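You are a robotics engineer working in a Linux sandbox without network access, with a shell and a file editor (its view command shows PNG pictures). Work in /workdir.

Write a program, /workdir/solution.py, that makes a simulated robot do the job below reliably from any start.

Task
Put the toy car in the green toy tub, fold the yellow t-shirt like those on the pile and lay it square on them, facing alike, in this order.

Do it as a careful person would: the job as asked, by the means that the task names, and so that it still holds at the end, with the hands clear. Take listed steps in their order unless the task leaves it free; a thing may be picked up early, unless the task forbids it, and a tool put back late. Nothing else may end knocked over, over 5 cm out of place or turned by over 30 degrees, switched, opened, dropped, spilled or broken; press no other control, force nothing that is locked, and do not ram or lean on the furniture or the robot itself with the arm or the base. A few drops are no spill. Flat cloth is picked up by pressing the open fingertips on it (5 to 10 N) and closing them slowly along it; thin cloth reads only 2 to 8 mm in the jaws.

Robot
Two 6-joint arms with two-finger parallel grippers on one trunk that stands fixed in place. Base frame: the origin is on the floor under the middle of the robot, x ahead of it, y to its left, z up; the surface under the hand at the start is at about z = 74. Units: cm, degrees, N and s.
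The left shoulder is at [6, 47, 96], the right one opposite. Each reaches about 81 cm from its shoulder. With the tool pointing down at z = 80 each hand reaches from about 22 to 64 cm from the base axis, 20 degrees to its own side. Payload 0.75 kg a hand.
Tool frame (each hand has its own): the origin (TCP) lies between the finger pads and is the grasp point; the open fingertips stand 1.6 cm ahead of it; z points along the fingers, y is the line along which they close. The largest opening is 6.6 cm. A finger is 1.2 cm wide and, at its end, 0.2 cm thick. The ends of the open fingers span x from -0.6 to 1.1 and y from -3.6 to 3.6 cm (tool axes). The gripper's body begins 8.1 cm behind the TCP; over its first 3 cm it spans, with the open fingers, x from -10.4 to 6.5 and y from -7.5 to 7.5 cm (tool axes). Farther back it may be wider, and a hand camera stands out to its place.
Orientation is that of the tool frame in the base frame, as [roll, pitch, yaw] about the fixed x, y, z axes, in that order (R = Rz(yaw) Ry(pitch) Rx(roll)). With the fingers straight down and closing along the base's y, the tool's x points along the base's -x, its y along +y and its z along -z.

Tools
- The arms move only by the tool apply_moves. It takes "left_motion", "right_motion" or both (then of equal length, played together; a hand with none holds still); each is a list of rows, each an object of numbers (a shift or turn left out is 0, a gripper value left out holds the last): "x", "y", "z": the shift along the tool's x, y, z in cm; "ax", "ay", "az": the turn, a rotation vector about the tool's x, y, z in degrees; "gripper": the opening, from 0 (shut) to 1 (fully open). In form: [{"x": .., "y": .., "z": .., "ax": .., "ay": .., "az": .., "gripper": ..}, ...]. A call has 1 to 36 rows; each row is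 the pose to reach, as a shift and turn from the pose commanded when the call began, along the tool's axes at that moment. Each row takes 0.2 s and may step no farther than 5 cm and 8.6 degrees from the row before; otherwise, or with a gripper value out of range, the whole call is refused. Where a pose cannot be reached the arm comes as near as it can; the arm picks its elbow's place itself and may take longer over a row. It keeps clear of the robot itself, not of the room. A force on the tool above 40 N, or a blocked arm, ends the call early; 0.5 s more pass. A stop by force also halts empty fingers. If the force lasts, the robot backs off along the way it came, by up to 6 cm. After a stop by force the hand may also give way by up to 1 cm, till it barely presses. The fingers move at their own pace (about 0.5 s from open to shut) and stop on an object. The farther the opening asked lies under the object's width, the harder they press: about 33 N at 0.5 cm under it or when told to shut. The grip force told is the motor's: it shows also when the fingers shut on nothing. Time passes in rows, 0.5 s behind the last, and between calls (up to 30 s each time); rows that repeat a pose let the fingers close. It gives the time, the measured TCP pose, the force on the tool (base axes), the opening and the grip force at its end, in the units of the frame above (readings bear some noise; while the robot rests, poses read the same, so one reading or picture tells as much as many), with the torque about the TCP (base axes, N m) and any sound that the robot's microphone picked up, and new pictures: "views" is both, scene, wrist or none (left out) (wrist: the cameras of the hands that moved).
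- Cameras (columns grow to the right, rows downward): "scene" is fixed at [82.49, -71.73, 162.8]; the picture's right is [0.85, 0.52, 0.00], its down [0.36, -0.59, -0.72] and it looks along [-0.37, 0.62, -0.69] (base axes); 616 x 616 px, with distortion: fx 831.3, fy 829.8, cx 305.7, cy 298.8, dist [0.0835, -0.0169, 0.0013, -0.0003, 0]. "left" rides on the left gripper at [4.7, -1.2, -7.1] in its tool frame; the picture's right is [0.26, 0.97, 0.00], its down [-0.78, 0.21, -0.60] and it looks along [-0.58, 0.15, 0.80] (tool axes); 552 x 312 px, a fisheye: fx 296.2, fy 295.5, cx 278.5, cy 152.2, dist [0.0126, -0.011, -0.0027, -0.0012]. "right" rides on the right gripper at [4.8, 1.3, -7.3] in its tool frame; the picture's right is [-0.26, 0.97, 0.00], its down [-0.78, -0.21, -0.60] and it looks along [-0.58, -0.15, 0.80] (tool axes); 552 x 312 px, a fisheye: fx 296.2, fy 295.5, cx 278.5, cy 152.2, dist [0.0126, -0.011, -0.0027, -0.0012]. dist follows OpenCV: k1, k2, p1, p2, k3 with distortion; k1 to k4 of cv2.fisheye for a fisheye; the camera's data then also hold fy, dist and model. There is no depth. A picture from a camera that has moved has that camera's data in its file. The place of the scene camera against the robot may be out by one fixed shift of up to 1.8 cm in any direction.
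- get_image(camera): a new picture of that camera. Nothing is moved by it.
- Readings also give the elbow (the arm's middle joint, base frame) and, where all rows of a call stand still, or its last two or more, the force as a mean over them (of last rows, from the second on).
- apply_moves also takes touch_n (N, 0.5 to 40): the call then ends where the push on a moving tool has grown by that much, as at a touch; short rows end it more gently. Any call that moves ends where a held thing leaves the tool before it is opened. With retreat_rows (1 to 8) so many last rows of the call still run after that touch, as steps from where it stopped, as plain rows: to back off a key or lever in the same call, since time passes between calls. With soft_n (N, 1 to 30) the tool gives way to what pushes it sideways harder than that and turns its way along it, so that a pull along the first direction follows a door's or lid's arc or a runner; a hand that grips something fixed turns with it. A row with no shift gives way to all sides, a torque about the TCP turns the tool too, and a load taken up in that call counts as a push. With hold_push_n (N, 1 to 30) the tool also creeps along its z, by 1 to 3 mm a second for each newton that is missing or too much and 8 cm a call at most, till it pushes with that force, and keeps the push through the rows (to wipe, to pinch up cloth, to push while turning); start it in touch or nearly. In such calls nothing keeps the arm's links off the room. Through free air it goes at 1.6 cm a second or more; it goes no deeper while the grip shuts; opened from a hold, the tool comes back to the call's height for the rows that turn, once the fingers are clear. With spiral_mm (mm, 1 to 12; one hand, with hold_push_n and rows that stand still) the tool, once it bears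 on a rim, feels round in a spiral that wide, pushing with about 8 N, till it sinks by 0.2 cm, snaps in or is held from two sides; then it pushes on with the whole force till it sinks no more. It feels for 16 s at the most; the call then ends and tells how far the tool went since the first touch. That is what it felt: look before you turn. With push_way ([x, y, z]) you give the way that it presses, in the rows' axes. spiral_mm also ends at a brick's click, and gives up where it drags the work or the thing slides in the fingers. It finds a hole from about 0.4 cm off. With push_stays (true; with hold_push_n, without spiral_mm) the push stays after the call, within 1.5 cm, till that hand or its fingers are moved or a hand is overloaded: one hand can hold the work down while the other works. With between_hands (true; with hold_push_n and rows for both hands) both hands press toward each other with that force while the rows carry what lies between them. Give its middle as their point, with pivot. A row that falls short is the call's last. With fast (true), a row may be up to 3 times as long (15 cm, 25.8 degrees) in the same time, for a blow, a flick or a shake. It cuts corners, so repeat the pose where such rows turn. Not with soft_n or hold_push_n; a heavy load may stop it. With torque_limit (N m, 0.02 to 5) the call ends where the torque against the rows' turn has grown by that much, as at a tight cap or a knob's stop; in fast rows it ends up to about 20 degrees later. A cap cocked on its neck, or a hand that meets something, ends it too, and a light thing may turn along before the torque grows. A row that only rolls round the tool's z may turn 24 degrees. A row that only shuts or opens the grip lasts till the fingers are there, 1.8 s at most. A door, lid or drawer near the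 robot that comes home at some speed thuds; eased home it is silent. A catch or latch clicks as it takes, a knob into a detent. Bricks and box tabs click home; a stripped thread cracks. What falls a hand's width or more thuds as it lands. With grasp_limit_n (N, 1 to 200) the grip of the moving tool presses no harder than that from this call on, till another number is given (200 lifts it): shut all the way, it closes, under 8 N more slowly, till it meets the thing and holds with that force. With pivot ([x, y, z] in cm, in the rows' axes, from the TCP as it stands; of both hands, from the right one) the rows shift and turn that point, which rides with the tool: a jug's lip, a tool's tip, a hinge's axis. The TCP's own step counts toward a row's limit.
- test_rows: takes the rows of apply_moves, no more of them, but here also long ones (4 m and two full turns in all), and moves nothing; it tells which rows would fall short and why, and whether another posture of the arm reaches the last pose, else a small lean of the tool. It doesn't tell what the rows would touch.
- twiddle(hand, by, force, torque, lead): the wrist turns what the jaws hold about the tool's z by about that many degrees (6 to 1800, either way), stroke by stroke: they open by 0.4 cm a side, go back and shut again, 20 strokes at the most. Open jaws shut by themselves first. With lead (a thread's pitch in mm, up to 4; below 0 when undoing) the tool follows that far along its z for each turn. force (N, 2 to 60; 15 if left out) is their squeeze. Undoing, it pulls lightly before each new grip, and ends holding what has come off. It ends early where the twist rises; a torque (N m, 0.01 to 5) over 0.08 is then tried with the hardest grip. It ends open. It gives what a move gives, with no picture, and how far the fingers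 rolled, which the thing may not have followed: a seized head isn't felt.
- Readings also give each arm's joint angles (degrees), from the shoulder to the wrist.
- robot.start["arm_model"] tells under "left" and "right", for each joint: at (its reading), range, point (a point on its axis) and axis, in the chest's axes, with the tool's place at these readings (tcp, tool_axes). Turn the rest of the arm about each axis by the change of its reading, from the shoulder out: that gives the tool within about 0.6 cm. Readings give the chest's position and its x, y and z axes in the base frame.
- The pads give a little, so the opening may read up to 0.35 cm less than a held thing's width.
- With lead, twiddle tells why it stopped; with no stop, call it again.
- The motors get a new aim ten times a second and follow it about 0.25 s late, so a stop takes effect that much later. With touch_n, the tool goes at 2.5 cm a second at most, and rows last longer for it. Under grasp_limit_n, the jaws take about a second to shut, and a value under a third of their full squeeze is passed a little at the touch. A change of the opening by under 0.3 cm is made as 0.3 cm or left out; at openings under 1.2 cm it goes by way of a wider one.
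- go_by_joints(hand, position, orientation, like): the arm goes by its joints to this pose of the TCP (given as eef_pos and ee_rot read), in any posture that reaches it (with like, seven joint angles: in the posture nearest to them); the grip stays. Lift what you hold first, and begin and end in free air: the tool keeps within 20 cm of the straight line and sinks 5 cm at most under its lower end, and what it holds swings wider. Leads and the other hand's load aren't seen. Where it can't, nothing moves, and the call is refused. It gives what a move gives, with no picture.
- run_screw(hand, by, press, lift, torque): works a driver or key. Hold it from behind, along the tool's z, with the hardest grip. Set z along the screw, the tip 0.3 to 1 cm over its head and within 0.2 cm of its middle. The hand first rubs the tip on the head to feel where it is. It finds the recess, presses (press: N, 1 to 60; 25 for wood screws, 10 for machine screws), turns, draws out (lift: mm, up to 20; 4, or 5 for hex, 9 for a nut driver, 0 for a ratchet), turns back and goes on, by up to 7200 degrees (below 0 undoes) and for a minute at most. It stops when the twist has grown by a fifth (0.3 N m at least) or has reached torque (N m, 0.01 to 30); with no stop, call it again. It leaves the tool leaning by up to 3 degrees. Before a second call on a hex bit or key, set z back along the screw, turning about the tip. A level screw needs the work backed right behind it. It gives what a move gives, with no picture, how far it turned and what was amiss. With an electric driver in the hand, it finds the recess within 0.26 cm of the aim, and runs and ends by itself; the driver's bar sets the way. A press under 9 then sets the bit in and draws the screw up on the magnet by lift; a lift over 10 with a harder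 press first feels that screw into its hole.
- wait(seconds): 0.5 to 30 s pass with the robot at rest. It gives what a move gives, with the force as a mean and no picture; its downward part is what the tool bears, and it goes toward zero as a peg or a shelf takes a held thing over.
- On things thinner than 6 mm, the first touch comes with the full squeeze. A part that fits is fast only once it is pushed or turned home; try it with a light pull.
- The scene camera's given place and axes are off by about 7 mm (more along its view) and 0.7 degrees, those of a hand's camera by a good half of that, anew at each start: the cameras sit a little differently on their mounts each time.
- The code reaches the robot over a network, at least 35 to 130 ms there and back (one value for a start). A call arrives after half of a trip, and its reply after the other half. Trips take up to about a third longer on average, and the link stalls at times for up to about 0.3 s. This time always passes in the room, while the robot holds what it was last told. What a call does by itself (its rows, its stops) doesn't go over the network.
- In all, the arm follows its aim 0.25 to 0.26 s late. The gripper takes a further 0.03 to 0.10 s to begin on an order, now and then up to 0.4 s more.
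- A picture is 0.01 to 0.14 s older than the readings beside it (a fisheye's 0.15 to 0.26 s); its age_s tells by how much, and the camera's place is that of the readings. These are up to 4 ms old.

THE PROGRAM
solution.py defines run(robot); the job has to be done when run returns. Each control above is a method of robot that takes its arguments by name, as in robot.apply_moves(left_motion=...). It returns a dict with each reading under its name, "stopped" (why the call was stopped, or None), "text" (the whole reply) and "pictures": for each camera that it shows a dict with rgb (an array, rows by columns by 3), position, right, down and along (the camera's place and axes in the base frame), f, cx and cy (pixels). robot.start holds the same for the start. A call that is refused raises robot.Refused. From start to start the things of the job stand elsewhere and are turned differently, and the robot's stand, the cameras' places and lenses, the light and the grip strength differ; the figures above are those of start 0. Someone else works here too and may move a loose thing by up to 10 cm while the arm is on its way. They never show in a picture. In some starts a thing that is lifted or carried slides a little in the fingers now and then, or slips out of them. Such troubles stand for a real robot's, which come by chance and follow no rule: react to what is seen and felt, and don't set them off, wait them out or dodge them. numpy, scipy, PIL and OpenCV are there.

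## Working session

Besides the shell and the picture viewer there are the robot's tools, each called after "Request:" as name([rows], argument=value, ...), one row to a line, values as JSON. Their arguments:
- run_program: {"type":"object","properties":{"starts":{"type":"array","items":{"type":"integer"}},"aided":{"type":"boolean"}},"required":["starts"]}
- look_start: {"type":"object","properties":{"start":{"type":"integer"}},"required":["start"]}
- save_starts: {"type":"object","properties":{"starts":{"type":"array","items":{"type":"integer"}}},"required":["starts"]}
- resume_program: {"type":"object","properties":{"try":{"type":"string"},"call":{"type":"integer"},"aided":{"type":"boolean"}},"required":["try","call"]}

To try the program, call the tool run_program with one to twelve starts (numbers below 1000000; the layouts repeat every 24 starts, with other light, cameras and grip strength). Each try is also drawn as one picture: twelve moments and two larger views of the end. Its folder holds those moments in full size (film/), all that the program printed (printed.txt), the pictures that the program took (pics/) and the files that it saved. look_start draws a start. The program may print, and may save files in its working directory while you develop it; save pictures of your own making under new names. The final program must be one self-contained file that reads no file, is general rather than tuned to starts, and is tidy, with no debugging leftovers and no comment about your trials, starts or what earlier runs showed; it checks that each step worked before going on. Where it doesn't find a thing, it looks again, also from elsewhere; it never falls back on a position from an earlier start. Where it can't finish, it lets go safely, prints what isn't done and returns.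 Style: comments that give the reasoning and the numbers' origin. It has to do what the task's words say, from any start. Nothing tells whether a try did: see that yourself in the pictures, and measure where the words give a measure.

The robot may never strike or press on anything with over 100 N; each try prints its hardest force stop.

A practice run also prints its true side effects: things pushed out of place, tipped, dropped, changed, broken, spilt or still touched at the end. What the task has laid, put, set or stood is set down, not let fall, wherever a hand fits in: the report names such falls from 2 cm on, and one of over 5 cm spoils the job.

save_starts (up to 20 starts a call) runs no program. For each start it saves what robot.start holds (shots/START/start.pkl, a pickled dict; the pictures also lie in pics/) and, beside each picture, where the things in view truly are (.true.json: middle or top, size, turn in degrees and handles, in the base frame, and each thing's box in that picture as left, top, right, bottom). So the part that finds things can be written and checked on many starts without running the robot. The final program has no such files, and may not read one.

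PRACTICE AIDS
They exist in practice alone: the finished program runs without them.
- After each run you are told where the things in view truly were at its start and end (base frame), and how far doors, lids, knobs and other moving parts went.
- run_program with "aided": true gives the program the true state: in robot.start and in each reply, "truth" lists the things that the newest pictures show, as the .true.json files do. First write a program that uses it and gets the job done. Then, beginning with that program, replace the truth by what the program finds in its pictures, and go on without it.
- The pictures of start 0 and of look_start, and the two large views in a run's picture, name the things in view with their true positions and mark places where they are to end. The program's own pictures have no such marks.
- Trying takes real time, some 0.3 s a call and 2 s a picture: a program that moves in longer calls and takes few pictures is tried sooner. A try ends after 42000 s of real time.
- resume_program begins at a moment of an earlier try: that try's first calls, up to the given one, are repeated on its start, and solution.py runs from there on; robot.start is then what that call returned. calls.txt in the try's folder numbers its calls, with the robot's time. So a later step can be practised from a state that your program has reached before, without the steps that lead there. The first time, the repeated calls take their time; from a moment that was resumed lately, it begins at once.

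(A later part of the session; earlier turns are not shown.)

```bash
cd /workdir && cat dev/src/a_geometry.py dev/src/b_arm.py
```

```text
"""Put the toy car in the tub, fold the yellow t-shirt and lay it on the pile.

The left hand moves the car. The right hand does all the cloth work, since it alone
reaches both the shirt and the pile. The shirt lies face down, so its sides and then
its hem are folded onto its back, and the packet is turned over on its way to the pile.
Lengths are in cm and angles in degrees.
"""
import cv2
import numpy as np
from scipy.optimize import least_squares
from scipy.spatial.transform import Rotation
from scipy.stats import theilslopes

UP = np.array([0.0, 0.0, 1.0])
TABLE = 74.0        # height of the work top, from the robot's description
TIP = 1.6           # the fingertips stand this far ahead of the TCP
JAWS = 6.6          # the largest opening
# Corners of the gripper's body in the tool's axes, from the fingertips.
BODY = np.array([(x, y, -8.1 - TIP) for x in (-10.4, 6.5) for y in (-7.5, 7.5)])
STAND = 15.0, 86.0  # the robot's own stand reaches to this x and up to this z, with a margin


class Unfinished(Exception):
    """A step could not be done; the message tells why."""


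# ---------------------------------------------------------------- geometry

def unit(vector):
    vector = np.asarray(vector, float)
    return vector / np.linalg.norm(vector)


def wrap(angle, period=360.0):
    return (angle + period / 2) % period - period / 2


def heading(yaw):
    return np.array([np.cos(np.radians(yaw)), np.sin(np.radians(yaw)), 0.0])


def azimuth(vector):
    return np.degrees(np.arctan2(vector[1], vector[0]))


def turned(rotvec):
    return Rotation.from_rotvec(rotvec).as_matrix()


def spin(axis, angle):
    return turned(unit(axis) * np.radians(angle))


def tool(yaw, lean=0.0, roll=0.0):
    """Tool axes with the fingers down and the jaws closing across the azimuth `yaw`.

    `lean` points the fingers toward that azimuth, `roll` toward its left.
    """
    return spin(UP, yaw) @ spin([1, 0, 0], roll) @ spin([0, -1, 0], lean) @ np.diag([-1.0, 1.0, -1.0])


class Frame:
    """A flat frame on the table: `a` runs along the azimuth `yaw`, `b` to its left."""

    def __init__(self, origin, yaw):
        self.origin = np.array(origin[:2], float)
        self.yaw = wrap(yaw)
        self.ahead, self.left = heading(yaw), heading(yaw + 90)
        self.axes = np.array([self.ahead[:2], self.left[:2]])

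    def at(self, a, b, z=TABLE):
        return np.append(self.origin + np.array([a, b]) @ self.axes, z)

    def local(self, points):
        return (np.asarray(points)[..., :2] - self.origin) @ self.axes.T

    def moved(self, a, b, turn=0.0):
        return Frame(self.at(a, b), self.yaw + turn)


def mirrored(half):
    """The closed outline, counter-clockwise, whose left half (b >= 0) is given from near to far."""
    half = np.array(half, float)
    return np.vstack([half * [1, -1], half[::-1]])


def segments(chain):
    """Starts, spans and outward normals of the pieces of a counter-clockwise chain of points."""
    starts, spans = chain[:-1], np.diff(chain, axis=0)
    real = np.linalg.norm(spans, axis=1) > 1e-6
    starts, spans = starts[real], spans[real]
    return starts, spans, spans[:, ::-1] * [1, -1] / np.linalg.norm(spans, axis=1)[:, None]


def nearest_pieces(chain, points, normals):
    """For each edge point: distance to the nearest piece that faces its way, that piece's
    normal, and the offset along this normal."""
    starts, spans, outward = segments(chain)
    offsets = points[:, None] - starts
    share = np.clip((offsets * spans).sum(2) / (spans ** 2).sum(1), 0, 1)
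    distance = np.linalg.norm(offsets - share[..., None] * spans, axis=2)
    distance[normals @ outward.T < 0.7] += 100.0        # over 45 degrees apart: another edge
    rows, piece = np.arange(len(points)), distance.argmin(1)
    return distance[rows, piece], outward[piece], (offsets[rows, piece] * outward[piece]).sum(1)


def register(chain, edge, frame, gate=5.0):
    """Shift and turn `frame` until `chain` lies on the seen edge.

    Returns the frame and the share of the chain's length that has seen edge on it.
    """
    points, normals = edge
    if len(points) < 10:
        return frame, 0.0
    middle = chain.mean(0)
    for reach in np.geomspace(gate, 0.8, 12):           # narrow the gate as the fit settles
        local = frame.local(points)
        distance, outward, offset = nearest_pieces(chain, local, normals @ frame.axes.T)
        weight = (distance < reach) / (1 + (2 * offset / reach) ** 2)
        lever = local - middle
        slopes = np.c_[outward, lever[:, 0] * outward[:, 1] - lever[:, 1] * outward[:, 0]]
        damping = np.diag([2.0, 2.0, 100.0])            # what no edge shows stays as it was
        a, b, turn = np.linalg.solve(slopes.T * weight @ slopes + damping, slopes.T @ (weight * offset))
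        frame = frame.moved(*(middle + [a, b]), np.degrees(turn)).moved(*-middle)
    starts, spans, _ = segments(chain)
    marks = np.vstack([start + span * np.arange(0, 1, 0.5 / np.linalg.norm(span))[:, None]
                       for start, span in zip(starts, spans)])
    gaps = np.linalg.norm(marks[:, None] - frame.local(points), axis=2).min(1)
    return frame, float((gaps < 0.8).mean())


# ---------------------------------------------------------------- arms

class Arm:
    """One arm. Poses are (fingertip point, tool axes) as they truly are in the room.

    The readings come from the motors and are some degrees off. `fault` holds the offsets of
    the six joints, the hand camera's shift and turn on its mount, and a shift of the whole
    arm; `calibrate` finds them, and every pose is converted with them.
    """

    # How large these faults are expected to be. The wrist's are the "2 to 6 degrees" of the
    # robot's description; the others keep the fingertips within its "some millimetres".
    spread = np.array([0.7, 0.7, 1.0, 2.5, 3.0, 3.0] + [0.3] * 3 + [0.4] * 3 + [0.35, 0.35, 0.7])

    def __init__(self, robot, side):
        self.robot, self.side, self.reply = robot, side, robot.start
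        model = robot.start["arm_model"][side]
        joints = np.array(model["point"], float)
        self.shoulder = joints[1] + robot.start["chest position"]
        self.upper = np.linalg.norm(joints[3] - joints[1])
        self.fore = np.linalg.norm(joints[5] - joints[3])
        self.hand = np.linalg.norm(model["tcp"] - joints[5]) + TIP
        self.fault = np.zeros(15)
        self.aim = self.reading()       # rows count from the commanded pose, so keep track of it
        self.grip = 1.0
        tip, axes = self.aim
        self.lens = axes.T @ (robot.start["pictures"][side]["position"] - tip)
        # The joints' offsets leave the fingertips about right in the middle of the work space.
        middle = np.array([45.0, self.shoulder[1] / 2, 85.0])
        _, hinges, pivots = self.posture(middle, tool(0))
        self.neutral = np.cross(hinges, middle - pivots).T

    # -- kinematics

    def posture(self, tip, axes):
        """(span to the wrist, forearm roll, wrist pitch, hand roll), joint axes, points on them."""
        wrist = tip - self.hand * axes[:, 2]
        out = wrist - self.shoulder
        span = np.linalg.norm(out)
        level = unit(out * [1, 1, 0])
        across = np.cross(UP, level)
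        cosine = (self.upper ** 2 + span ** 2 - self.fore ** 2) / (2 * self.upper * span)
        rise = np.arcsin(out[2] / span) + np.arccos(np.clip(cosine, -1, 1))
        elbow = self.shoulder + self.upper * (np.cos(rise) * level + np.sin(rise) * UP)
        fore, fingers = unit(wrist - elbow), axes[:, 2]
        hinge = unit(np.cross(fore, fingers) + 1e-9 * across)
        angles = np.degrees([np.arctan2(np.cross(across, hinge) @ fore, across @ hinge),
                             np.arccos(np.clip(fore @ fingers, -1, 1)),
                             np.arctan2(np.cross(hinge, axes[:, 1]) @ fingers, hinge @ axes[:, 1])])
        return ((span, *angles), np.array([UP, across, across, fore, hinge, fingers]),
                np.array([self.shoulder, self.shoulder, elbow, wrist, wrist, wrist]))

    def gain(self, pose, camera=None):
        """The matrix from `fault` to the shift and turn of the fingertips, or of the camera."""
        _, hinges, pivots = self.posture(*pose)
        point = pose[0] if camera is None else camera
        gain = np.zeros((6, 15))
        gain[:3, :6] = np.radians(np.cross(hinges, point - pivots).T - self.neutral)
        gain[3:, :6] = np.radians(hinges.T)
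        gain[:3, 12:] = np.eye(3)
        if camera is not None:
            gain[:3, 6:9], gain[3:, 9:12] = pose[1], np.radians(pose[1])
        return gain

    def convert(self, pose, sign):
        """From a pose as read to the true one (sign 1), or back (sign -1)."""
        error = sign * self.gain(pose) @ self.fault
        return pose[0] + error[:3], turned(error[3:]) @ pose[1]

    def reaches(self, tip, axes, span=58.0):
        """Whether the pose is well inside the joints' ranges. The arm is 60.6 long to the
        wrist; near that stretch it sags, and its reckoned force nears the 40 N stop."""
        (length, fore_roll, pitch, hand_roll), _, _ = self.posture(*self.convert((tip, axes), -1))
        body = tip + BODY @ axes.T
        on_stand = np.any((body[:, 0] < STAND[0]) & (body[:, 2] < STAND[1]))
        return (14 < length < span and 12 < pitch < 118 and abs(fore_roll) < 140 and abs(hand_roll) < 165
                and not on_stand)

    def tilted(self, tip, axes, span=58.0):
        """The least lean from or toward the shoulder that brings the pose in reach, and that pose."""
        across = heading(azimuth(tip - self.shoulder) - 90)
        for lean in sorted(range(-44, 90, 2), key=abs):
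            if self.reaches(tip, spin(across, lean) @ axes, span):
                return abs(lean), (tip, spin(across, lean) @ axes)
        return np.inf, None

    def stance(self, tip, yaw, roll=0.0, lean=46):
        """The pose at `tip`, leaning no more than the reach asks. Far out, the hand gives up
        its roll rather than lean by more than `lean` degrees."""
        options = []
        for share in np.linspace(1, 0, 11 if roll else 2):
            options.append(self.tilted(tip, tool(yaw, 0, roll * share), 58.5 - 0.5 * share))
            if options[-1][0] <= lean:
                break
        pose = min(options, key=lambda option: option[0])[1]
        if pose is None:
            raise Unfinished("the %s hand doesn't reach %s" % (self.side, np.round(tip)))
        return pose

    def level_stance(self, tip, yaw, roll=0.0):
        """As `stance`, with both fingertips at one height; if need be the jaws give up some of
        their yaw for it. Beyond 45 degrees of lean the gripper's body would near the table."""
        radial = wrap(azimuth(tip - self.shoulder) - yaw, 180)
        for share in np.linspace(0, 1, 5):
            for lean in sorted(range(-44, 45, 2), key=abs):
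                axes = tool(yaw + share * radial, lean, roll)
                if self.reaches(tip, axes, 58 + share):
                    return tip, axes
        raise Unfinished("the %s hand doesn't reach %s" % (self.side, np.round(tip)))

    # -- readings

    def reading(self):
        axes = Rotation.from_euler("xyz", self.reply[self.side + "_ee_rot"], degrees=True).as_matrix()
        return np.array(self.reply[self.side + "_eef_pos"], float) + TIP * axes[:, 2], axes

    def pose(self):
        return self.convert(self.reading(), 1)

    def goal(self):
        return self.convert(self.aim, 1)

    def opening(self):
        return self.reply[self.side + "_opening"]

    def squeeze(self):
        return self.reply[self.side + "_grasp_force"]

    # -- moves

    def send(self, poses, **options):
        """One call through poses given as read. Returns whether it ran to its end."""
        tip, axes = self.aim
        rows = []
        for point, turn in poses:
            shift = axes.T @ (point - tip) - TIP * (axes.T @ turn[:, 2] - UP)
            rotvec = np.degrees(Rotation.from_matrix(axes.T @ turn).as_rotvec())
            values = [*shift, *rotvec, self.grip]
            rows.append(dict(zip(("x", "y", "z", "ax", "ay", "az", "gripper"), map(float, values))))
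        self.reply = self.robot.apply_moves(**{self.side + "_motion": rows}, **options)
        dev_call(self, poses[-1], options)  #DEV
        self.aim = poses[-1]
        if self.reply["stopped"] or "out of reach" in self.reply["text"]:
            self.aim = self.reading()
            return False
        if "hold_push_n" in options:    # the aim has crept to about 0.8 under the hand
            self.aim = np.append(self.aim[0][:2], self.reading()[0][2] - 0.8), self.aim[1]
        return True

    def move(self, *poses, opening=None, step=4.0, turn=7.0, rest=0, **options):
        """Go through the poses on straight lines, by `step` cm and `turn` degrees a row at most."""
        if opening is not None:
            self.grip = min(1.0, opening / JAWS)
        rows, (tip, axes) = [], self.aim
        for pose in poses:
            to_tip, to_axes = self.convert(pose, -1)
            rotvec = Rotation.from_matrix(axes.T @ to_axes).as_rotvec()
            count = int(np.ceil(max(np.linalg.norm(to_tip - tip) / step,
                                    np.degrees(np.linalg.norm(rotvec)) / turn, 1e-6)))
            rows += [(tip + (to_tip - tip) * k, axes @ turned(rotvec * k))
                     for k in np.arange(1, count + 1) / count]
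            tip, axes = to_tip, to_axes
        rows += [(tip, axes)] * rest
        return all(self.send(rows[i:i + 36], **options) for i in range(0, len(rows), 36))

    def stay(self, rows, opening=None, **options):
        return self.move(opening=opening, rest=rows, **options)

    def pushing(self, force):
        """The options for a push straight down."""
        return dict(hold_push_n=force, push_way=[float(v) for v in self.aim[1].T @ -UP])

    def shortfall(self, tip):
        """What friction and sag have left between the fingertips and `tip`."""
        return tip - self.pose()[0]

    def travel(self, pose, opening=None):
        """Go to a pose through free air: first up, then over, then down."""
        clear = TABLE + 10.0            # over the tub, the pile and the robot's own stand
        for _ in range(3):              # friction alone can set off a force stop
            start, way = self.goal(), []
            if np.linalg.norm((pose[0] - start[0])[:2]) > 3 or np.trace(pose[1].T @ start[1]) < 2.5:
                first, last = (self.raised(end, max(clear, end[0][2])) for end in (start, pose))
                way = [first] * int(start[0][2] < clear - 1) + [self.midway(first, last), last]
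            if self.move(*way, pose, opening=opening, rest=1):
                return
        raise Unfinished("the %s arm is blocked: %s" % (self.side, self.reply["stopped"]))

    def midway(self, first, last):
        """The pose between two, with the hand's roll halfway: its joint can't pass 180 degrees."""
        tip, fingers = (first[0] + last[0]) / 2, unit(first[1][:, 2] + last[1][:, 2])
        axes = Rotation.align_vectors([fingers, first[1][:, 1]], [UP, [0, 1, 0]], [1e4, 1])[0].as_matrix()
        rolls = [self.posture(*pose)[0][3] for pose in (first, last, (tip, axes))]
        return tip, axes @ spin(UP, (rolls[0] + rolls[1]) / 2 - rolls[2])

    def raised(self, pose, height):
        """The pose lifted to `height`, and drawn toward the shoulder if that keeps it in reach."""
        tip = np.append(pose[0][:2], height)
        inward = unit((self.shoulder - tip) * [1, 1, 0])
        back = next((d for d in range(10) if self.reaches(tip + d * inward, pose[1], 58.5)), 0)
        return tip + back * inward, pose[1]

    # -- looking

    def look(self, target, yaw, distance, slant=0.0):
        """A picture with `target` between the open fingertips, from about `distance` away and
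        `slant` degrees off the vertical, or as near to that as the arm reaches."""
        sight = unit(-self.lens)
        offset = np.degrees(np.arctan2(-sight[0], sight[2]))
        wishes = sorted((nearer + 0.4 * abs(more) + 0.1 * abs(swing), nearer, more, swing)
                        for nearer in np.arange(0, distance / 3, 2)
                        for more in range(-20, 45, 4) for swing in (0, -25, 25))
        for _, nearer, more, swing in wishes:
            axes = tool(yaw + swing, slant + more - offset)
            tip = target - axes @ sight * (distance - nearer - np.linalg.norm(self.lens))
            if tip[0] > 22 and self.reaches(tip, axes, 57.0):   # the robot's stand ends at x = 15
                self.travel((tip, axes), opening=JAWS)
                # A push leaves the commanded height uncertain; here it is seen free of load.
                self.aim = self.aim[0] + 0.5 * UP * (self.reading()[0] - self.aim[0]), self.aim[1]
                return self.picture()
        raise Unfinished("the %s hand can't look at %s" % (self.side, np.round(target)))

    def picture(self):
        reply = self.robot.get_image(camera=self.side)
        dev_picture(self, reply)  #DEV
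        return self.view(reply)

    def view(self, reply):
        picture = reply["pictures"][self.side]
        return View(picture, self, self.gain(self.reading(), np.array(picture["position"])))

    def park(self):
        self.travel(self.stance(np.array([32.0, 0.8 * self.shoulder[1], TABLE + 24]), 0), opening=JAWS)


class SceneCamera:
    """The fixed camera; `fault` is its shift (up to 1.8 + 0.7 cm) and turn (0.7 degrees)."""

    spread = np.array([1.3] * 3 + [0.6] * 3)

    def __init__(self, robot):
        self.robot, self.fault = robot, np.zeros(6)

    def picture(self):
        reply = self.robot.get_image(camera="scene")
        dev_picture(None, reply)  #DEV
        return self.view(reply)

    def view(self, reply):
        return View(reply["pictures"]["scene"], self, np.diag([1.0] * 3 + [np.radians(1)] * 3))
```

```bash
cd /workdir && cat dev/src/c_vision.py dev/src/d_car.py
```

```text
# ---------------------------------------------------------------- seeing

class View:
    """A picture with its camera, placed by what its owner's `fault` is at the time of use."""

    def __init__(self, picture, owner, gain):
        self.owner, self.gain = owner, gain
        self.rgb = picture["rgb"]  #DEV
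        self.told = (np.array(picture["position"], float),
                     np.array([picture[name] for name in ("right", "down", "along")], float))
        self.focal = picture["f"]
        self.matrix = np.array([[picture["f"], 0, picture["cx"]], [0, picture["fy"], picture["cy"]], [0, 0, 1.0]])
        self.dist = np.array(picture["dist"], float)
        self.fisheye = picture["model"] == "fisheye"
        self.sort_colours(picture["rgb"])

    def sort_colours(self, rgb):
        """Sort the pixels by colour ratios, which shadows leave alone. In logarithms,
        green / blue is about 0.4 on wood and 1.0 on the shirt, red / green 0.25 on both,
        0.9 on red paint, -0.4 on the tub and -0.25 on the blue shirt."""
        red, green, blue = (cv2.GaussianBlur(rgb.astype(np.float32), (0, 0), 0.8) + 3).transpose(2, 0, 1)
        redness, yellowness = np.log(red / green), np.log(green / blue)
        bright = np.maximum(np.maximum(red, green), blue)
        warm = (redness > 0.03) & (redness < 0.5) & (bright > 50)
        values, limit = yellowness[warm & (yellowness > 0.2)], 0.68
        for _ in range(5):      # the colour cast differs, so put the limit midway between the two
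            low, high = values[values < limit], values[values > limit]
            if min(len(low), len(high)) > 500:
                limit = np.clip((np.median(low) + np.median(high)) / 2, 0.56, 0.8)
        masks = {"yellow": warm & (yellowness > limit),
                 "red": (redness > 0.62) & (yellowness < 0.75) & (bright > 45),
                 "green": (redness < -0.1) & (yellowness > 0.55) & (bright > 35),
                 "blue": (redness < -0.03) & (yellowness < -0.1) & (bright > 45)}
        self.masks = {name: cv2.morphologyEx(mask.astype(np.uint8), cv2.MORPH_OPEN, np.ones((3, 3)))
                      for name, mask in masks.items()}
        # The robot is dark grey. Where it shows, the picture tells nothing about the table.
        grey = (bright < 0.55 * np.percentile(bright, 75)) & (np.abs(redness) + np.abs(yellowness) < 0.75)
        dark = (grey | (bright < 35)) & ~(masks["blue"] & (yellowness < -0.2))
        self.hidden = cv2.morphologyEx(dark.astype(np.uint8), cv2.MORPH_OPEN, np.ones((5, 5)))
        self.hidden = cv2.dilate(self.hidden, np.ones((9, 9)))
        self.hidden[:3] = self.hidden[-3:] = self.hidden[:, :3] = self.hidden[:, -3:] = 1

    def camera(self):
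        error = self.gain @ self.owner.fault
        return self.told[0] + error[:3], self.told[1] @ turned(error[3:]).T

    def rays(self, pixels):
        """Unit rays in the camera's axes."""
        pixels = np.asarray(pixels, float).reshape(-1, 1, 2)
        undistort = cv2.fisheye.undistortPoints if self.fisheye else cv2.undistortPoints
        rays = np.c_[undistort(pixels, self.matrix, self.dist)[:, 0], np.ones(len(pixels))]
        return rays / np.linalg.norm(rays, axis=1)[:, None]

    def ground(self, rays, height):
        """Where the rays meet the level plane at `height`, and how far off that is."""
        position, axes = self.camera()
        rays = rays @ axes
        ranges = (height - position[2]) / np.minimum(rays[:, 2], -0.05)
        return position[:2] + rays[:, :2] * ranges[:, None], ranges

    def pixels(self, points):
        """Where points of the room show in the picture; far outside it if they don't."""
        position, axes = self.camera()
        local = (points.reshape(-1, 3) - position) @ axes.T
        outside = local[:, 2] < (0.4 if self.fisheye else 0.8) * np.linalg.norm(local, axis=1)
        local[outside] = UP
        project = cv2.fisheye.projectPoints if self.fisheye else cv2.projectPoints
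        pixels = project(local[:, None], np.zeros(3), np.zeros(3), self.matrix, self.dist)[0][:, 0]
        pixels[outside] = -1000
        return pixels.reshape(*points.shape[:-1], 2).astype(np.float32)

    def border(self, colour):
        """Rays through the outer border of the colour's patches, and through pixels just outside it."""
        mask = self.masks[colour]
        contours = [c[:, 0] for c in cv2.findContours(mask, cv2.RETR_EXTERNAL, cv2.CHAIN_APPROX_NONE)[0]
                    if cv2.contourArea(c) > 200]
        inner, outer = [np.zeros((0, 2))], [np.zeros((0, 2))]
        for contour in contours:
            along = np.roll(contour, -3, 0) - np.roll(contour, 3, 0) + 1e-3
            along /= np.linalg.norm(along, axis=1)[:, None]
            seen = self.hidden[contour[:, 1], contour[:, 0]] == 0
            # The border runs half a pixel outside the patch's last pixels.
            pixels = (contour + 0.5 * along[:, ::-1] * [-1, 1])[seen]
            inner.append(pixels)
            outer.append(pixels + along[seen])
        inner, outer = np.vstack(inner), np.vstack(outer)
        return (self.rays(inner), self.rays(outer)) if len(inner) else (np.zeros((0, 3)),) * 2

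    def on_plane(self, border, height):
        """A border's points on the plane at `height`, their outward normals and their ranges."""
        points, ranges = self.ground(border[0], height)
        along = self.ground(border[1], height)[0] - points
        return points, along[:, ::-1] * [1, -1] / (np.linalg.norm(along, axis=1)[:, None] + 1e-9), ranges


def seen_edge(views, colour, height):
    """The colour's border in all the views, as points on a level plane and outward normals."""
    parts = [view.on_plane(view.border(colour), height) for view in views]
    return np.vstack([part[0] for part in parts]), np.vstack([part[1] for part in parts])


class Plan:
    """The views' votes on a level grid: above 0 where the colour shows, below 0 where another does."""

    def __init__(self, views, colour, height, frame, half_size, cell):
        self.frame, self.cell = frame, cell
        self.half = np.round(np.array(half_size) / cell).astype(int)
        a, b = np.meshgrid(*(np.arange(-n, n + 1) * cell for n in self.half))
        points = np.dstack([frame.origin + np.dstack([a, b]) @ frame.axes, np.full(a.shape, height)])
        self.votes = np.zeros(a.shape, np.float32)
        for view in views:
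            vote = np.where(view.masks[colour], 1, np.where(view.hidden, 0, -1)).astype(np.float32)
            self.votes += cv2.remap(vote, view.pixels(points), None, cv2.INTER_NEAREST)

    def place(self, column, row, turn):
        return self.frame.moved(*(np.array([column, row]) - self.half) * self.cell, turn)

    def patches(self, gap):
        """(frame at the middle, along the long side; length; width; area) of each patch, with
        gaps up to `gap` wide closed."""
        kernel = cv2.getStructuringElement(cv2.MORPH_ELLIPSE, (int(gap / self.cell) | 1,) * 2)
        mask = cv2.morphologyEx((self.votes > 0).astype(np.uint8), cv2.MORPH_CLOSE, kernel)
        found = []
        for contour in cv2.findContours(mask, cv2.RETR_EXTERNAL, cv2.CHAIN_APPROX_NONE)[0]:
            middle, (length, width), turn = cv2.minAreaRect(contour)
            if width > length:
                length, width, turn = width, length, turn + 90
            found.append((self.place(*middle, turn), (length + 1) * self.cell, (width + 1) * self.cell,
                          cv2.contourArea(contour) * self.cell ** 2))
        return found

    def best_match(self, outline):
        """The frame in which the outline covers most of the colour and least of anything else."""
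        middle = outline.mean(0)
        radius = int(np.linalg.norm(outline - middle, axis=1).max() / self.cell) + 2
        votes = np.where(self.votes > 0, 2.0, np.sign(self.votes)).astype(np.float32)
        best = -np.inf, None
        for turn in range(0, 360, 4):
            corners = (outline - middle) @ Frame([0, 0], turn).axes / self.cell + radius
            shape = cv2.fillPoly(np.zeros((2 * radius + 1,) * 2, np.float32), [np.round(corners).astype(np.int32)], 1)
            _, score, _, place = cv2.minMaxLoc(cv2.filter2D(votes, -1, shape, borderType=cv2.BORDER_CONSTANT))
            if score > best[0]:
                best = score, self.place(*place, turn).moved(*-middle)
        return best[1]


def whole_table(views, colour, height, cell):
    """A plan of all that either hand can reach."""
    return Plan(views, colour, height, Frame([48, 0], 0), (40, 100), cell)


def calibrate(views, outline, frame, height):
    """Find the faults of the views' owners, and the frame of a flat yellow thing of known outline.

    Returns that frame and each view's remaining misfit in pixels.
    """
    owners = list(dict.fromkeys(view.owner for view in views))
    spread = np.concatenate([owner.spread for owner in owners])
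    cuts = np.cumsum([len(owner.spread) for owner in owners])[:-1]
    borders = [(view, view.border("yellow")) for view in views]
    borders = [(view, [rays[::len(rays) // 70 + 1] for rays in border])
               for view, border in borders if len(border[0]) > 60]

    def misfits(guess):
        for owner, fault in zip(owners, np.split(guess[3:] * spread, cuts)):
            owner.fault = fault
        place, found = frame.moved(*guess[:3]), []
        for view, border in borders:
            points, normals, ranges = view.on_plane(border, height)
            distance, _, offset = nearest_pieces(outline, place.local(points), normals @ place.axes.T)
            found.append(np.sign(offset) * distance * view.focal / ranges)
        return found

    def residuals(guess, scale):
        pixels = np.concatenate(misfits(guess))
        softened = np.sign(pixels) * scale * np.sqrt(np.log1p((pixels / scale) ** 2))
        return np.append(softened / 3, guess[3:])   # neighbouring points share their error: 3 px each

    if not borders:
        return frame, [np.inf]
    guess = np.zeros(3 + len(spread))
    for scale in (15, 5, 1.5):      # 4 degrees at the wrist are 20 px; strays are weighed down by steps
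        guess = least_squares(residuals, guess, args=(scale,), max_nfev=12, ftol=1e-3).x
    return frame.moved(*guess[:3]), [float(np.median(np.abs(misfit))) for misfit in misfits(guess)]


# ---------------------------------------------------------------- the things

class Kind:
    """A thing that is found by its colour: the height at which its silhouette is widest, and
    the silhouette's size from above."""

    def __init__(self, name, colour, height, length, width):
        self.name, self.colour, self.height, self.length, self.width = name, colour, height, length, width

    def spot(self, views, arm, slack):
        """The frame of the patch in the arm's range whose size is right within `slack`, or None."""
        best = slack, None
        for frame, length, width, area in whole_table(views, self.colour, self.height, 0.2).patches(1.2):
            misfit = abs(length - self.length) + abs(width - self.width)
            if (misfit < best[0] and area > 0.4 * length * width
                    and np.linalg.norm(frame.origin - arm.shoulder[:2]) < 85):
                best = misfit, frame
        return best[1]

    def locate(self, arm, views, distance):
        """Find the thing roughly in the views or by searching, then measure it from above."""
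        size = self.length + self.width
        guess = self.spot(views, arm, 0.55 * size)      # a slanted or partial view distorts it
        for target in ([guess.origin] if guess else []) + search_places(arm):
            for _ in range(3):
                outward = azimuth(np.append(target, 0) - arm.shoulder)
                view = arm.look(np.append(target, self.height), outward, distance)
                frame = self.spot([view], arm, 0.7 * size)
                if frame is None:
                    break
                centred, target = np.linalg.norm(frame.origin - target) < 3, frame.origin
                if centred and self.spot([view], arm, 0.22 * size):
                    return frame, view
        raise Unfinished("the %s was not found" % self.name)


def search_places(arm):
    """Spots that together show all of the table that the arm reaches."""
    side = np.sign(arm.shoulder[1])
    return [np.array([x, side * y]) for y in (15, 35, 55, 75, -5) for x in (35, 55)]


# Sizes as measured on the things. Of the car only the red body counts, without the wheels.
CAR = Kind("toy car", "red", TABLE + 2.7, 8.8, 2.9)
TUB = Kind("green tub", "green", TABLE + 4.3, 15.0, 10.0)
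PILE = Kind("pile of shirts", "blue", TABLE + 3.7, 22.9, 18.9)


# ---------------------------------------------------------------- the car

class CarJob:
    """Puts the car in the tub."""

    HOLD = 1.3      # fingertips over the car's foot: the pads then lie on its sides, between the wheels
    FLOOR = 0.4     # thickness of the tub's floor

    def __init__(self, arm, scene):
        self.arm, self.scene = arm, scene

    def run(self):
        """Look, and act on what is seen, until the car is seen in the tub."""
        for _ in range(7):
            before = self.scene.picture()
            tub, view = TUB.locate(self.arm, [before], 30)
            dev_top('tub', view, tub, (-12, 12, -12, 12), TUB.height, .1); log('TUB', tub.origin, tub.yaw); dev_truth('green toy tub')  #DEV
            if self.holds_car(tub, view):
                return
            car, seen = CAR.locate(self.arm, [view, before], 22)
            dev_top('car', seen, car, (-12, 12, -12, 12), CAR.height, .1); log('CAR', car.origin, car.yaw); dev_truth('toy car')  #DEV
            pick, place = self.plan(car, tub)
            if self.pick_up(car, pick):
                self.deliver(pick, place, before)
        raise Unfinished("the car could not be put in the tub")

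    def holds_car(self, tub, view):
        """Whether the car lies in the tub: to lie on its floor, it can be off its middle by
        3 cm along it and 2.5 cm across."""
        car = CAR.spot([view], self.arm, 5.0)
        return car is not None and bool(np.all(np.abs(tub.local(car.origin)) < [3.2, 2.8]))

    def plan(self, car, tub):
        """Poses for taking the car and for setting it down along the tub.

        A lean along the car, kept in both, adds reach and leaves the car level. Any other tilt
        tips the car in the jaws, so it counts five times as much.
        """
        def best(tip, yaws, lean):
            options = [(self.arm.tilted(tip, tool(yaw, lean), 58.5), cost) for yaw, cost in yaws]
            return min(((5 * tilt + cost, pose) for (tilt, pose), cost in options), key=lambda o: o[0])

        car_yaws = [(car.yaw + flip, 0) for flip in (0, 180)]
        tub_yaws = [(tub.yaw + flip + skew, abs(skew)) for flip in (0, 180) for skew in (0, -12, 12)]
        plans = []
        for lean in range(-32, 33, 8):
            pick = best(car.at(0, 0, TABLE + self.HOLD), car_yaws, lean)
            place = best(tub.at(0, 0, TABLE + self.HOLD + self.FLOOR), tub_yaws, lean)
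            plans.append((pick[0] + place[0] + abs(lean), pick[1], place[1]))
        cost, pick, place = min(plans, key=lambda plan: plan[0])
        log('PLAN cost', cost)  #DEV
        if cost > 200:
            raise Unfinished("the car or the tub is out of the left hand's reach")
        return pick, place

    def hover(self, pose, height):
        """Stop over the pose; returns the pose, corrected for what the hand is off sideways."""
        above = self.arm.raised(pose, pose[0][2] + height)
        self.arm.travel(above)
        return pose[0] + self.arm.shortfall(above[0]) * [0.7, 0.7, 0], pose[1]

    def descend(self, pose):
        """Go down gently. Returns whether the hand got there without meeting anything."""
        self.arm.move(pose, step=0.5, touch_n=12)
        left = self.arm.pose()[0][2] - pose[0][2]
        if 0.3 < left < 1.5:        # friction holds the hand back on its way down
            self.arm.move((self.arm.goal()[0] - left * UP, pose[1]), step=0.3)
        return left < 1.5

    def withdraw(self):
        self.arm.move(self.arm.raised(self.arm.goal(), TABLE + 11), step=2.5)

    def pick_up(self, car, pose):
        """Returns whether the car hangs in the jaws."""
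        pose = self.hover(pose, 6.0)
        # Someone may have moved the car meanwhile: it has to show between the fingers.
        votes = Plan([self.arm.picture()], "red", CAR.height, car, (3.5, 1.0), 0.2).votes
        log('car share', float((votes > 0).mean()), float((votes < 0).mean()))  #DEV
        if (votes < 0).sum() > 0.6 * (votes > 0).sum():
            return False
        if self.descend(pose):
            self.arm.stay(4, opening=0, grasp_limit_n=30)
        self.withdraw()
        return self.arm.grip == 0 and self.arm.opening() > 1.5

    def deliver(self, pick, place, before):
        """Set the car down in the tub, or where it stood if the tub is no longer there."""
        pose = self.hover(place, 7.0)
        if self.arm.opening() < 1.5:        # it has slipped out; the next look finds it
            return
        was = cv2.dilate(before.masks["green"] | before.hidden, np.ones((9, 9)))
        now = self.scene.picture().masks["green"]
        log('tub share outside', float((now & ~was & 1).sum() / max(1, now.sum())))  #DEV
        if (now > was).sum() > 0.05 * now.sum() or not self.descend(pose):
            self.withdraw()
            self.descend(self.hover(pick, 7.0))
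        self.arm.stay(3, opening=self.arm.opening() + 1.4)      # no wider: the tub's walls are near
        self.withdraw()
```

```bash
cd /workdir && cat dev/src/f_run.py dev/src/z_dev.py dev/build.py dev/xb.py dev/x2.sh dev/x/base.py dev/x/p2.py dev/x/p1.py dev/tops.py dev/row.py dev/brief.py
```

```text
# ---------------------------------------------------------------- the job

SURVEY_VIEWS = []


def survey(robot, left, right, scene):
    """Find the flat shirt, and use its known outline to calibrate both arms and the cameras."""
    views = [owner.view(robot.start) for owner in (scene, left, right)]
    shirt = whole_table(views, "yellow", CLOTH, 1.0).best_match(SHIRT)
    # Each joint's offset shows only if the views differ in that joint's angle.
    for a, b, turn, distance, slant in ((20, 0, 0, 48, 15), (28, 10, 35, 36, 30), (12, -10, 80, 36, 5), (30, -16, -35, 32, 5)):
        views.append(right.look(shirt.at(a, b), shirt.yaw + turn, distance, slant))
    right.park()
    for a, b, turn, distance, slant in ((14, 10, -75, 38, 25), (28, 18, -25, 34, 10)):
        views.append(left.look(shirt.at(a, b), shirt.yaw + turn, distance, slant))
    shirt, misfits = calibrate(views, SHIRT, shirt, CLOTH)
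    log('CALIB', np.round(misfits, 1), right.fault.round(1), shirt.origin, shirt.yaw); dev_truth('yellow t-shirt', shirt)  #DEV
    SURVEY_VIEWS[:] = views
    return shirt


def run(robot):
    dev_start(robot)  #DEV
    left, right, scene = Arm(robot, "left"), Arm(robot, "right"), SceneCamera(robot)
    CAMS.append(scene)  #DEV
    try:
        shirt = survey(robot, left, right, scene)
        CarJob(left, scene).run()
        left.park()
        ShirtJob(right, scene, shirt).run()
        right.park()
    except Unfinished as trouble:
        print("Not done:", trouble)
        log('NOT DONE', trouble)  #DEV

# ---------------------------------------------------------------- dev only
import pickle, sys
_F = open('log.txt', 'w'); TRUTH = {}; LOG = []; NOW = [0.]
def log(*a): print(*[np.round(x, 2) if isinstance(x, (float, np.floating, np.ndarray)) else x for x in a], file=_F, flush=True)
def take(r):
    for t in r.get('truth') or []: TRUTH[t['name']] = t
def dev_call(arm, pose, options):
    r = arm.reply; h = arm.side; take(r); NOW[0] = r['time']; LOG.append(0)
    f = sys._getframe(1); names = []
    while f and len(names) < 2:
        if f.f_code.co_name not in ('send', 'move', '<genexpr>', 'stay', 'travel'): names.append(f.f_code.co_name)
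        f = f.f_back
    log(len(LOG), '<'.join(names), h[0], r['time'], np.round(pose[0], 1), 'err', np.round(arm.reading()[0] - pose[0], 1), 'F', r[h + '_force'], 'op', r[h + '_opening'], r[h + '_grasp_force'],
        (r['stopped'] or '')[:80], 'REACH' if 'out of reach' in r['text'] else '')
def dev_picture(arm, r): take(r); LOG.append(0)
def dev_top(name, view, frame, box=(-6, 50, -28, 28), z=74.5, res=.16, marks=()):
    A, B = np.meshgrid(np.arange(box[1], box[0], -res), np.arange(box[3], box[2], -res), indexing='ij')
    P = np.dstack([frame.origin + np.dstack([A, B]) @ frame.axes, np.full(A.shape, z)])
    im = np.ascontiguousarray(cv2.remap(view.rgb, view.pixels(P), None, cv2.INTER_CUBIC)[..., ::-1])
    for a, b in marks: cv2.circle(im, (int((box[3] - b) / res), int((box[1] - a) / res)), 1, (255, 0, 255), -1)
    cv2.imwrite('top_%03d_%s.png' % (len(LOG), name), im)
def dev_truth(name, frame=None):
    t = TRUTH.get(name)
    if t: log('  TRUTH', name, {k: v for k, v in t.items() if k not in ('name', 'box', 'size', 'foot_top_z')})
    if t and frame is not None and 'neck' in t: log('  TRUTH local', 'neck', frame.local(t['neck']), 'own', frame.local(t.get('own_corners', t['corners'])).round(1).tolist())
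def dev_side(name, v, point, radius):
    pos, ax = v.camera(); f = unit(point - pos); rt = unit(np.cross(f, UP)); dn = np.cross(f, rt); u, w = np.meshgrid(*[np.linspace(-radius, radius, 300)] * 2)
    cv2.imwrite('top_%03d_%s.png' % (len(LOG), name), cv2.remap(v.rgb, v.pixels(point + u[..., None] * rt + w[..., None] * dn), None, cv2.INTER_CUBIC)[..., ::-1])
CAMS = []
def dev_snap(name, point, radius):
    for c in CAMS: dev_side(name, c.picture(), point, radius)
MARKS = np.vstack([np.linspace(p, q, 4) for p, q in zip(FOLDED, FOLDED[1:])])
P = dict(hy=90, gt=12, gf=7, reach=69, dm='press', sf=4, ha=2.5, hw=6.6, hd=6.5, hp=50, hh=4, hr=60, la=0., D=26, ta=-4.5, df=4, ga=0., gb=2.3, z1=10, z2=11.5, z3=10, be=-7.5, ze=7.5, ae=0., comb=0)
for s in (-1, 1): P.update({('ca', s): 3., ('cd', s): 0., ('ch', s): 3., ('cw', s): 3.5, ('cb', s): 5., ('da', s): -.5, ('bf', s): 9.6, ('hk', s): .48})
def dev_start(robot):
    take(robot.start); g = np.random.default_rng(int(robot.start['pictures']['scene']['rgb'].sum()) % 100003 + SEED)
    U = lambda a, b: round(float(g.uniform(a, b)), 2); C = lambda *v: v[int(g.integers(len(v)))]
    Q = dev_params(U, C); P.update(Q); log('PARAMS', Q)
SEED = 0
def dev_params(U, C):
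    Q = dict(reach=C(67, 69, 70.5), dm=C('press', 'press', 'along'), sf=C(2.5, 4), hd=U(7, 8.5), gt=C(12, 16), D=C(24, 28), ga=C(-1., 0.))
    if C(0, 0, 1): Q.update(hy=0, hr=0, ha=2., hd=Q['hd'] - 3)
    for s in (-1, 1): Q.update({('ca', s): C(3., 3., 6.), ('cb', s): U(3, 6), ('cw', s): C(3.5, 4.5), ('da', s): U(-1, .5), ('bf', s): U(9.2, 9.8), ('hk', s): U(.42, .52)})
    return Q
import glob,sys,re
final='final' in sys.argv
fs=sorted(glob.glob('/workdir/dev/src/*.py')); out=''
for f in fs:
    if final and f.endswith('z_dev.py'): continue
    out+=open(f).read()
if final: out=''.join(l for l in out.splitlines(True) if not l.rstrip().endswith('#DEV')); out=out.rstrip()+'\n'
open('/workdir/solution.py' if 'tmp' not in sys.argv else '/tmp/sol.py','w').write(out)
"""xb.py exp.py start 'shirt x,y,yaw' 'pile x,y,yaw' [run] : builds an experiment for resume_program"""
import sys,glob,pickle,base64,re,numpy as np,os
exp,start=sys.argv[1],int(sys.argv[2]); run=sys.argv[5] if len(sys.argv)>5 else '011'
first=pickle.load(open(f'/workdir/shots/{start}/start.pkl','rb'))
first={k:v for k,v in first.items() if k!='pictures'}|{'pictures':{c:{'position':list(map(float,p['position']))} for c,p in first['pictures'].items()}}
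log=open(f'/workdir/runs/{run}_start{start}/log.txt').read()
fault=[float(x) for x in re.search(r'CALIB \[[^\]]*\] \[([^\]]*)\]',log).group(1).split()]
st=dict(first=first,fault=dict(right=fault,left=[0]*15),shirt=eval(sys.argv[3]),pile=eval(sys.argv[4]))
import os; V=os.environ.get('V','0')
src=''.join(open(f).read() for f in sorted(glob.glob('/workdir/dev/src/*.py')))+'\nV = '+V+'\nSTATE = %r\n'%base64.b64encode(pickle.dumps(st,2))+open('/workdir/dev/x/base.py').read()+open('/workdir/dev/x/'+exp).read()
compile(src,'s','exec'); open('/workdir/solution.py','w').write(src)
#!/bin/bash
# x2.sh exp variant stage(strip|packet|"x,y,yaw")
cd /workdir; case $3 in strip) S="(24.6,-26.9,1.)";; packet) S="(39.05,-26.4,2.5)";; *) S="($3)";; esac
V=$2 python3 dev/xb.py $1.py 2 "$S" "(37,-67.9,-5)" && python3 dev/dry.py 2

# ---------------------------------------------------------------- experiment harness (dev only)
import base64, os
class Proxy:
    def __init__(s, robot, first): s._r, s.start = robot, first
    def __getattr__(s, k): return getattr(s._r, k)
def restore(robot):
    global left, right, scene, job
    take(robot.start); st = pickle.loads(base64.b64decode(STATE)); px = Proxy(robot, st['first'])
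    left, right, scene = Arm(px, 'left'), Arm(px, 'right'), SceneCamera(px)
    r = robot.wait(seconds=.5)
    for arm in (left, right): arm.reply = r; arm.aim = arm.reading(); arm.fault = np.array(st['fault'][arm.side], float); arm.grip = min(1, r[arm.side + '_opening'] / 6.5)
    job = ShirtJob(right, scene, Frame(st['shirt'][:2], st['shirt'][2])); job.pile = Frame(st['pile'][:2], st['pile'][2])
    log('RESUME', robot.start.get('time'), r['time']); return r['time'] - .5
def snap(name, point, radius=17, cams=('scene', 'left')):
    for cam in cams:
        v = {'scene': scene, 'left': left, 'right': right}[cam].picture(); pos, ax = v.camera()
        f = unit(point - pos); rt = unit(np.cross(f, UP)); dn = np.cross(f, rt); u, w = np.meshgrid(*[np.linspace(-radius, radius, 300)] * 2)
        cv2.imwrite('top_%03d_%s.png' % (len(LOG), name), cv2.remap(v.rgb, v.pixels(point + u[..., None] * rt + w[..., None] * dn), None, cv2.INTER_CUBIC)[..., ::-1])
def observer(point, where):
    f = unit(point - where); sight = unit(-left.lens); off = np.degrees(np.arctan2(-sight[0], sight[2]))
    left.travel((np.array(where, float), tool(azimuth(f), np.degrees(np.arccos(-f[2])) - off)), opening=JAWS)
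def top(name, frame, z, box=(-6, 30, -18, 18), marks=()):
    v = right.look(frame.at((box[0] + box[1]) / 2, 0, z), frame.yaw, 40 if box[1] < 40 else 50, 5 if box[1] < 40 else 12); dev_top(name, v, frame, box, z, .12, marks)
    t = TRUTH.get('yellow t-shirt'); log('TOP', name, 'top_z', t['top_z'], 'centre', frame.local(t['centre']), t['centre'][2], 'neck', frame.local(t['neck']), t['neck'][2], 'own', np.c_[frame.local(t['own_corners']), np.array(t['own_corners'])[:, 2]].round(1).tolist(), 'corners', frame.local(t['corners']).round(1).tolist()); return v

def run(robot):
    restore(robot); log('VARIANT', V); P.update(V); CAMS.append(scene); job.pile = Frame([36.35, -68.03], -5.64); job.size = 22.4, 19.44
    job.page_turn(); job.inspect()

def run(robot):
    restore(robot); log('VARIANT', V); P.update(V); CAMS.append(scene); job.shirt = job.shirt.moved(10.5, 0)
    job.find_pile(); job.line_up(); job.page_turn(); job.inspect()
import sys,cv2,glob,numpy as np,os
# usage: tops.py run names(comma) height [starts]
run,names,h=sys.argv[1],sys.argv[2].split(','),int(sys.argv[3]); rows=[]
dirs=[f'/workdir/runs/{run}_start{s}' for s in sys.argv[4:]] or sorted(glob.glob(f'/workdir/runs/{run}_start*'),key=lambda d:int(d.split('start')[-1]))
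for d in dirs:
    ims=[]
    for f in sorted(glob.glob(d+'/top_*.png')):
        n=os.path.basename(f)[8:-4]
        if n in names:
            im=cv2.imread(f); s=h/im.shape[0]; im=cv2.resize(im,None,fx=s,fy=s,interpolation=cv2.INTER_AREA if s<1 else cv2.INTER_CUBIC)[:h]
            t=d.split('start')[-1]+' '+os.path.basename(f)[4:-4]; cv2.putText(im,t,(2,12),0,.42,(255,255,255),3); cv2.putText(im,t,(2,12),0,.42,(0,0,200),1); ims.append(im)
    if ims: rows.append(np.hstack(ims))
W=max(r.shape[1] for r in rows); per=max(1,int(os.environ.get('W',1500))//W)
rows=[cv2.copyMakeBorder(r,0,0,0,W-r.shape[1],0) for r in rows]
while len(rows)%per: rows.append(np.zeros_like(rows[0]))
cv2.imwrite('/workdir/dev/s.jpg',np.vstack([np.hstack(rows[i:i+per]) for i in range(0,len(rows),per)]),[1,88])
import sys,cv2,glob,numpy as np,os
# row.py height cols run1 run2 ... : all top_*.png of these runs, a new row per run
h,cols=int(sys.argv[1]),int(sys.argv[2]); rows=[]; only=os.environ.get('N','').split(',') if os.environ.get('N') else None
for r in sys.argv[3:]:
  for d in sorted(glob.glob(f'/workdir/runs/{r}*' if '_' not in r else f'/workdir/runs/{r}')):
    ims=[]
    for f in sorted(glob.glob(d+'/top_*.png')):
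        if only and os.path.basename(f)[8:-4] not in only: continue
        im=cv2.imread(f); im=cv2.resize(im,(h,h),interpolation=cv2.INTER_AREA); t=os.path.basename(d).replace('start','')+' '+os.path.basename(f)[4:-4]
        cv2.putText(im,t,(2,12),0,.42,(255,255,255),3); cv2.putText(im,t,(2,12),0,.42,(0,0,200),1); ims.append(im)
    while len(ims)%cols and not os.environ.get('F'): ims.append(np.zeros((h,h,3),np.uint8))
    rows+=ims
while len(rows)%cols: rows.append(np.zeros((h,h,3),np.uint8))
cv2.imwrite('/workdir/dev/s.jpg',np.vstack([np.hstack(rows[i:i+cols]) for i in range(0,len(rows),cols)]),[1,88])
import sys,glob,re
run,keys=sys.argv[1],sys.argv[2]; w=int(sys.argv[3]) if len(sys.argv)>3 else 200
for d in sorted(glob.glob(f'/workdir/runs/{run}_start*'),key=lambda d:int(d.split('start')[-1])):
    print('==',d.split('start')[-1])
    for l in open(d+'/log.txt'):
        if re.search(keys,l): print(re.sub(r"[\'\(\)]|, -?1\)(?=:)|np.float64",'',re.sub(r'\s+',' ',l.strip()))[:w])
```

```bash
cd /workdir && W=1800 python3 dev/tops.py 027 strip,packet,lined,end,side 190 0 2 11 13 14 && ls runs/027_start0 runs/027_start0/film | head -80 && cat runs/027_start0/printed.txt | head -30
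```

```text
runs/027_start0:
calls.txt
film
film.png
log.txt
pics
printed.txt
solution.py
top_016_tub.png
top_018_car.png
top_033_tub.png
top_038_pile.png
top_050_corner-1.png
top_060_side-1.png
top_072_corner1.png
top_082_side1.png
top_084_strip.png
top_101_pile.png
top_103_packet.png
top_111_lined.png
top_118_own.png
top_119_w.png
top_121_w.png
top_123_w.png
top_125_w.png
top_129_laid.png
top_130_end.png
top_132_side.png

runs/027_start0/film:
00_0s.png
01_20s.png
02_40s.png
03_48s.png
04_68s.png
05_87s.png
06_117s.png
07_141s.png
08_187s.png
09_215s.png
10_234s.png
11_250s.png
```

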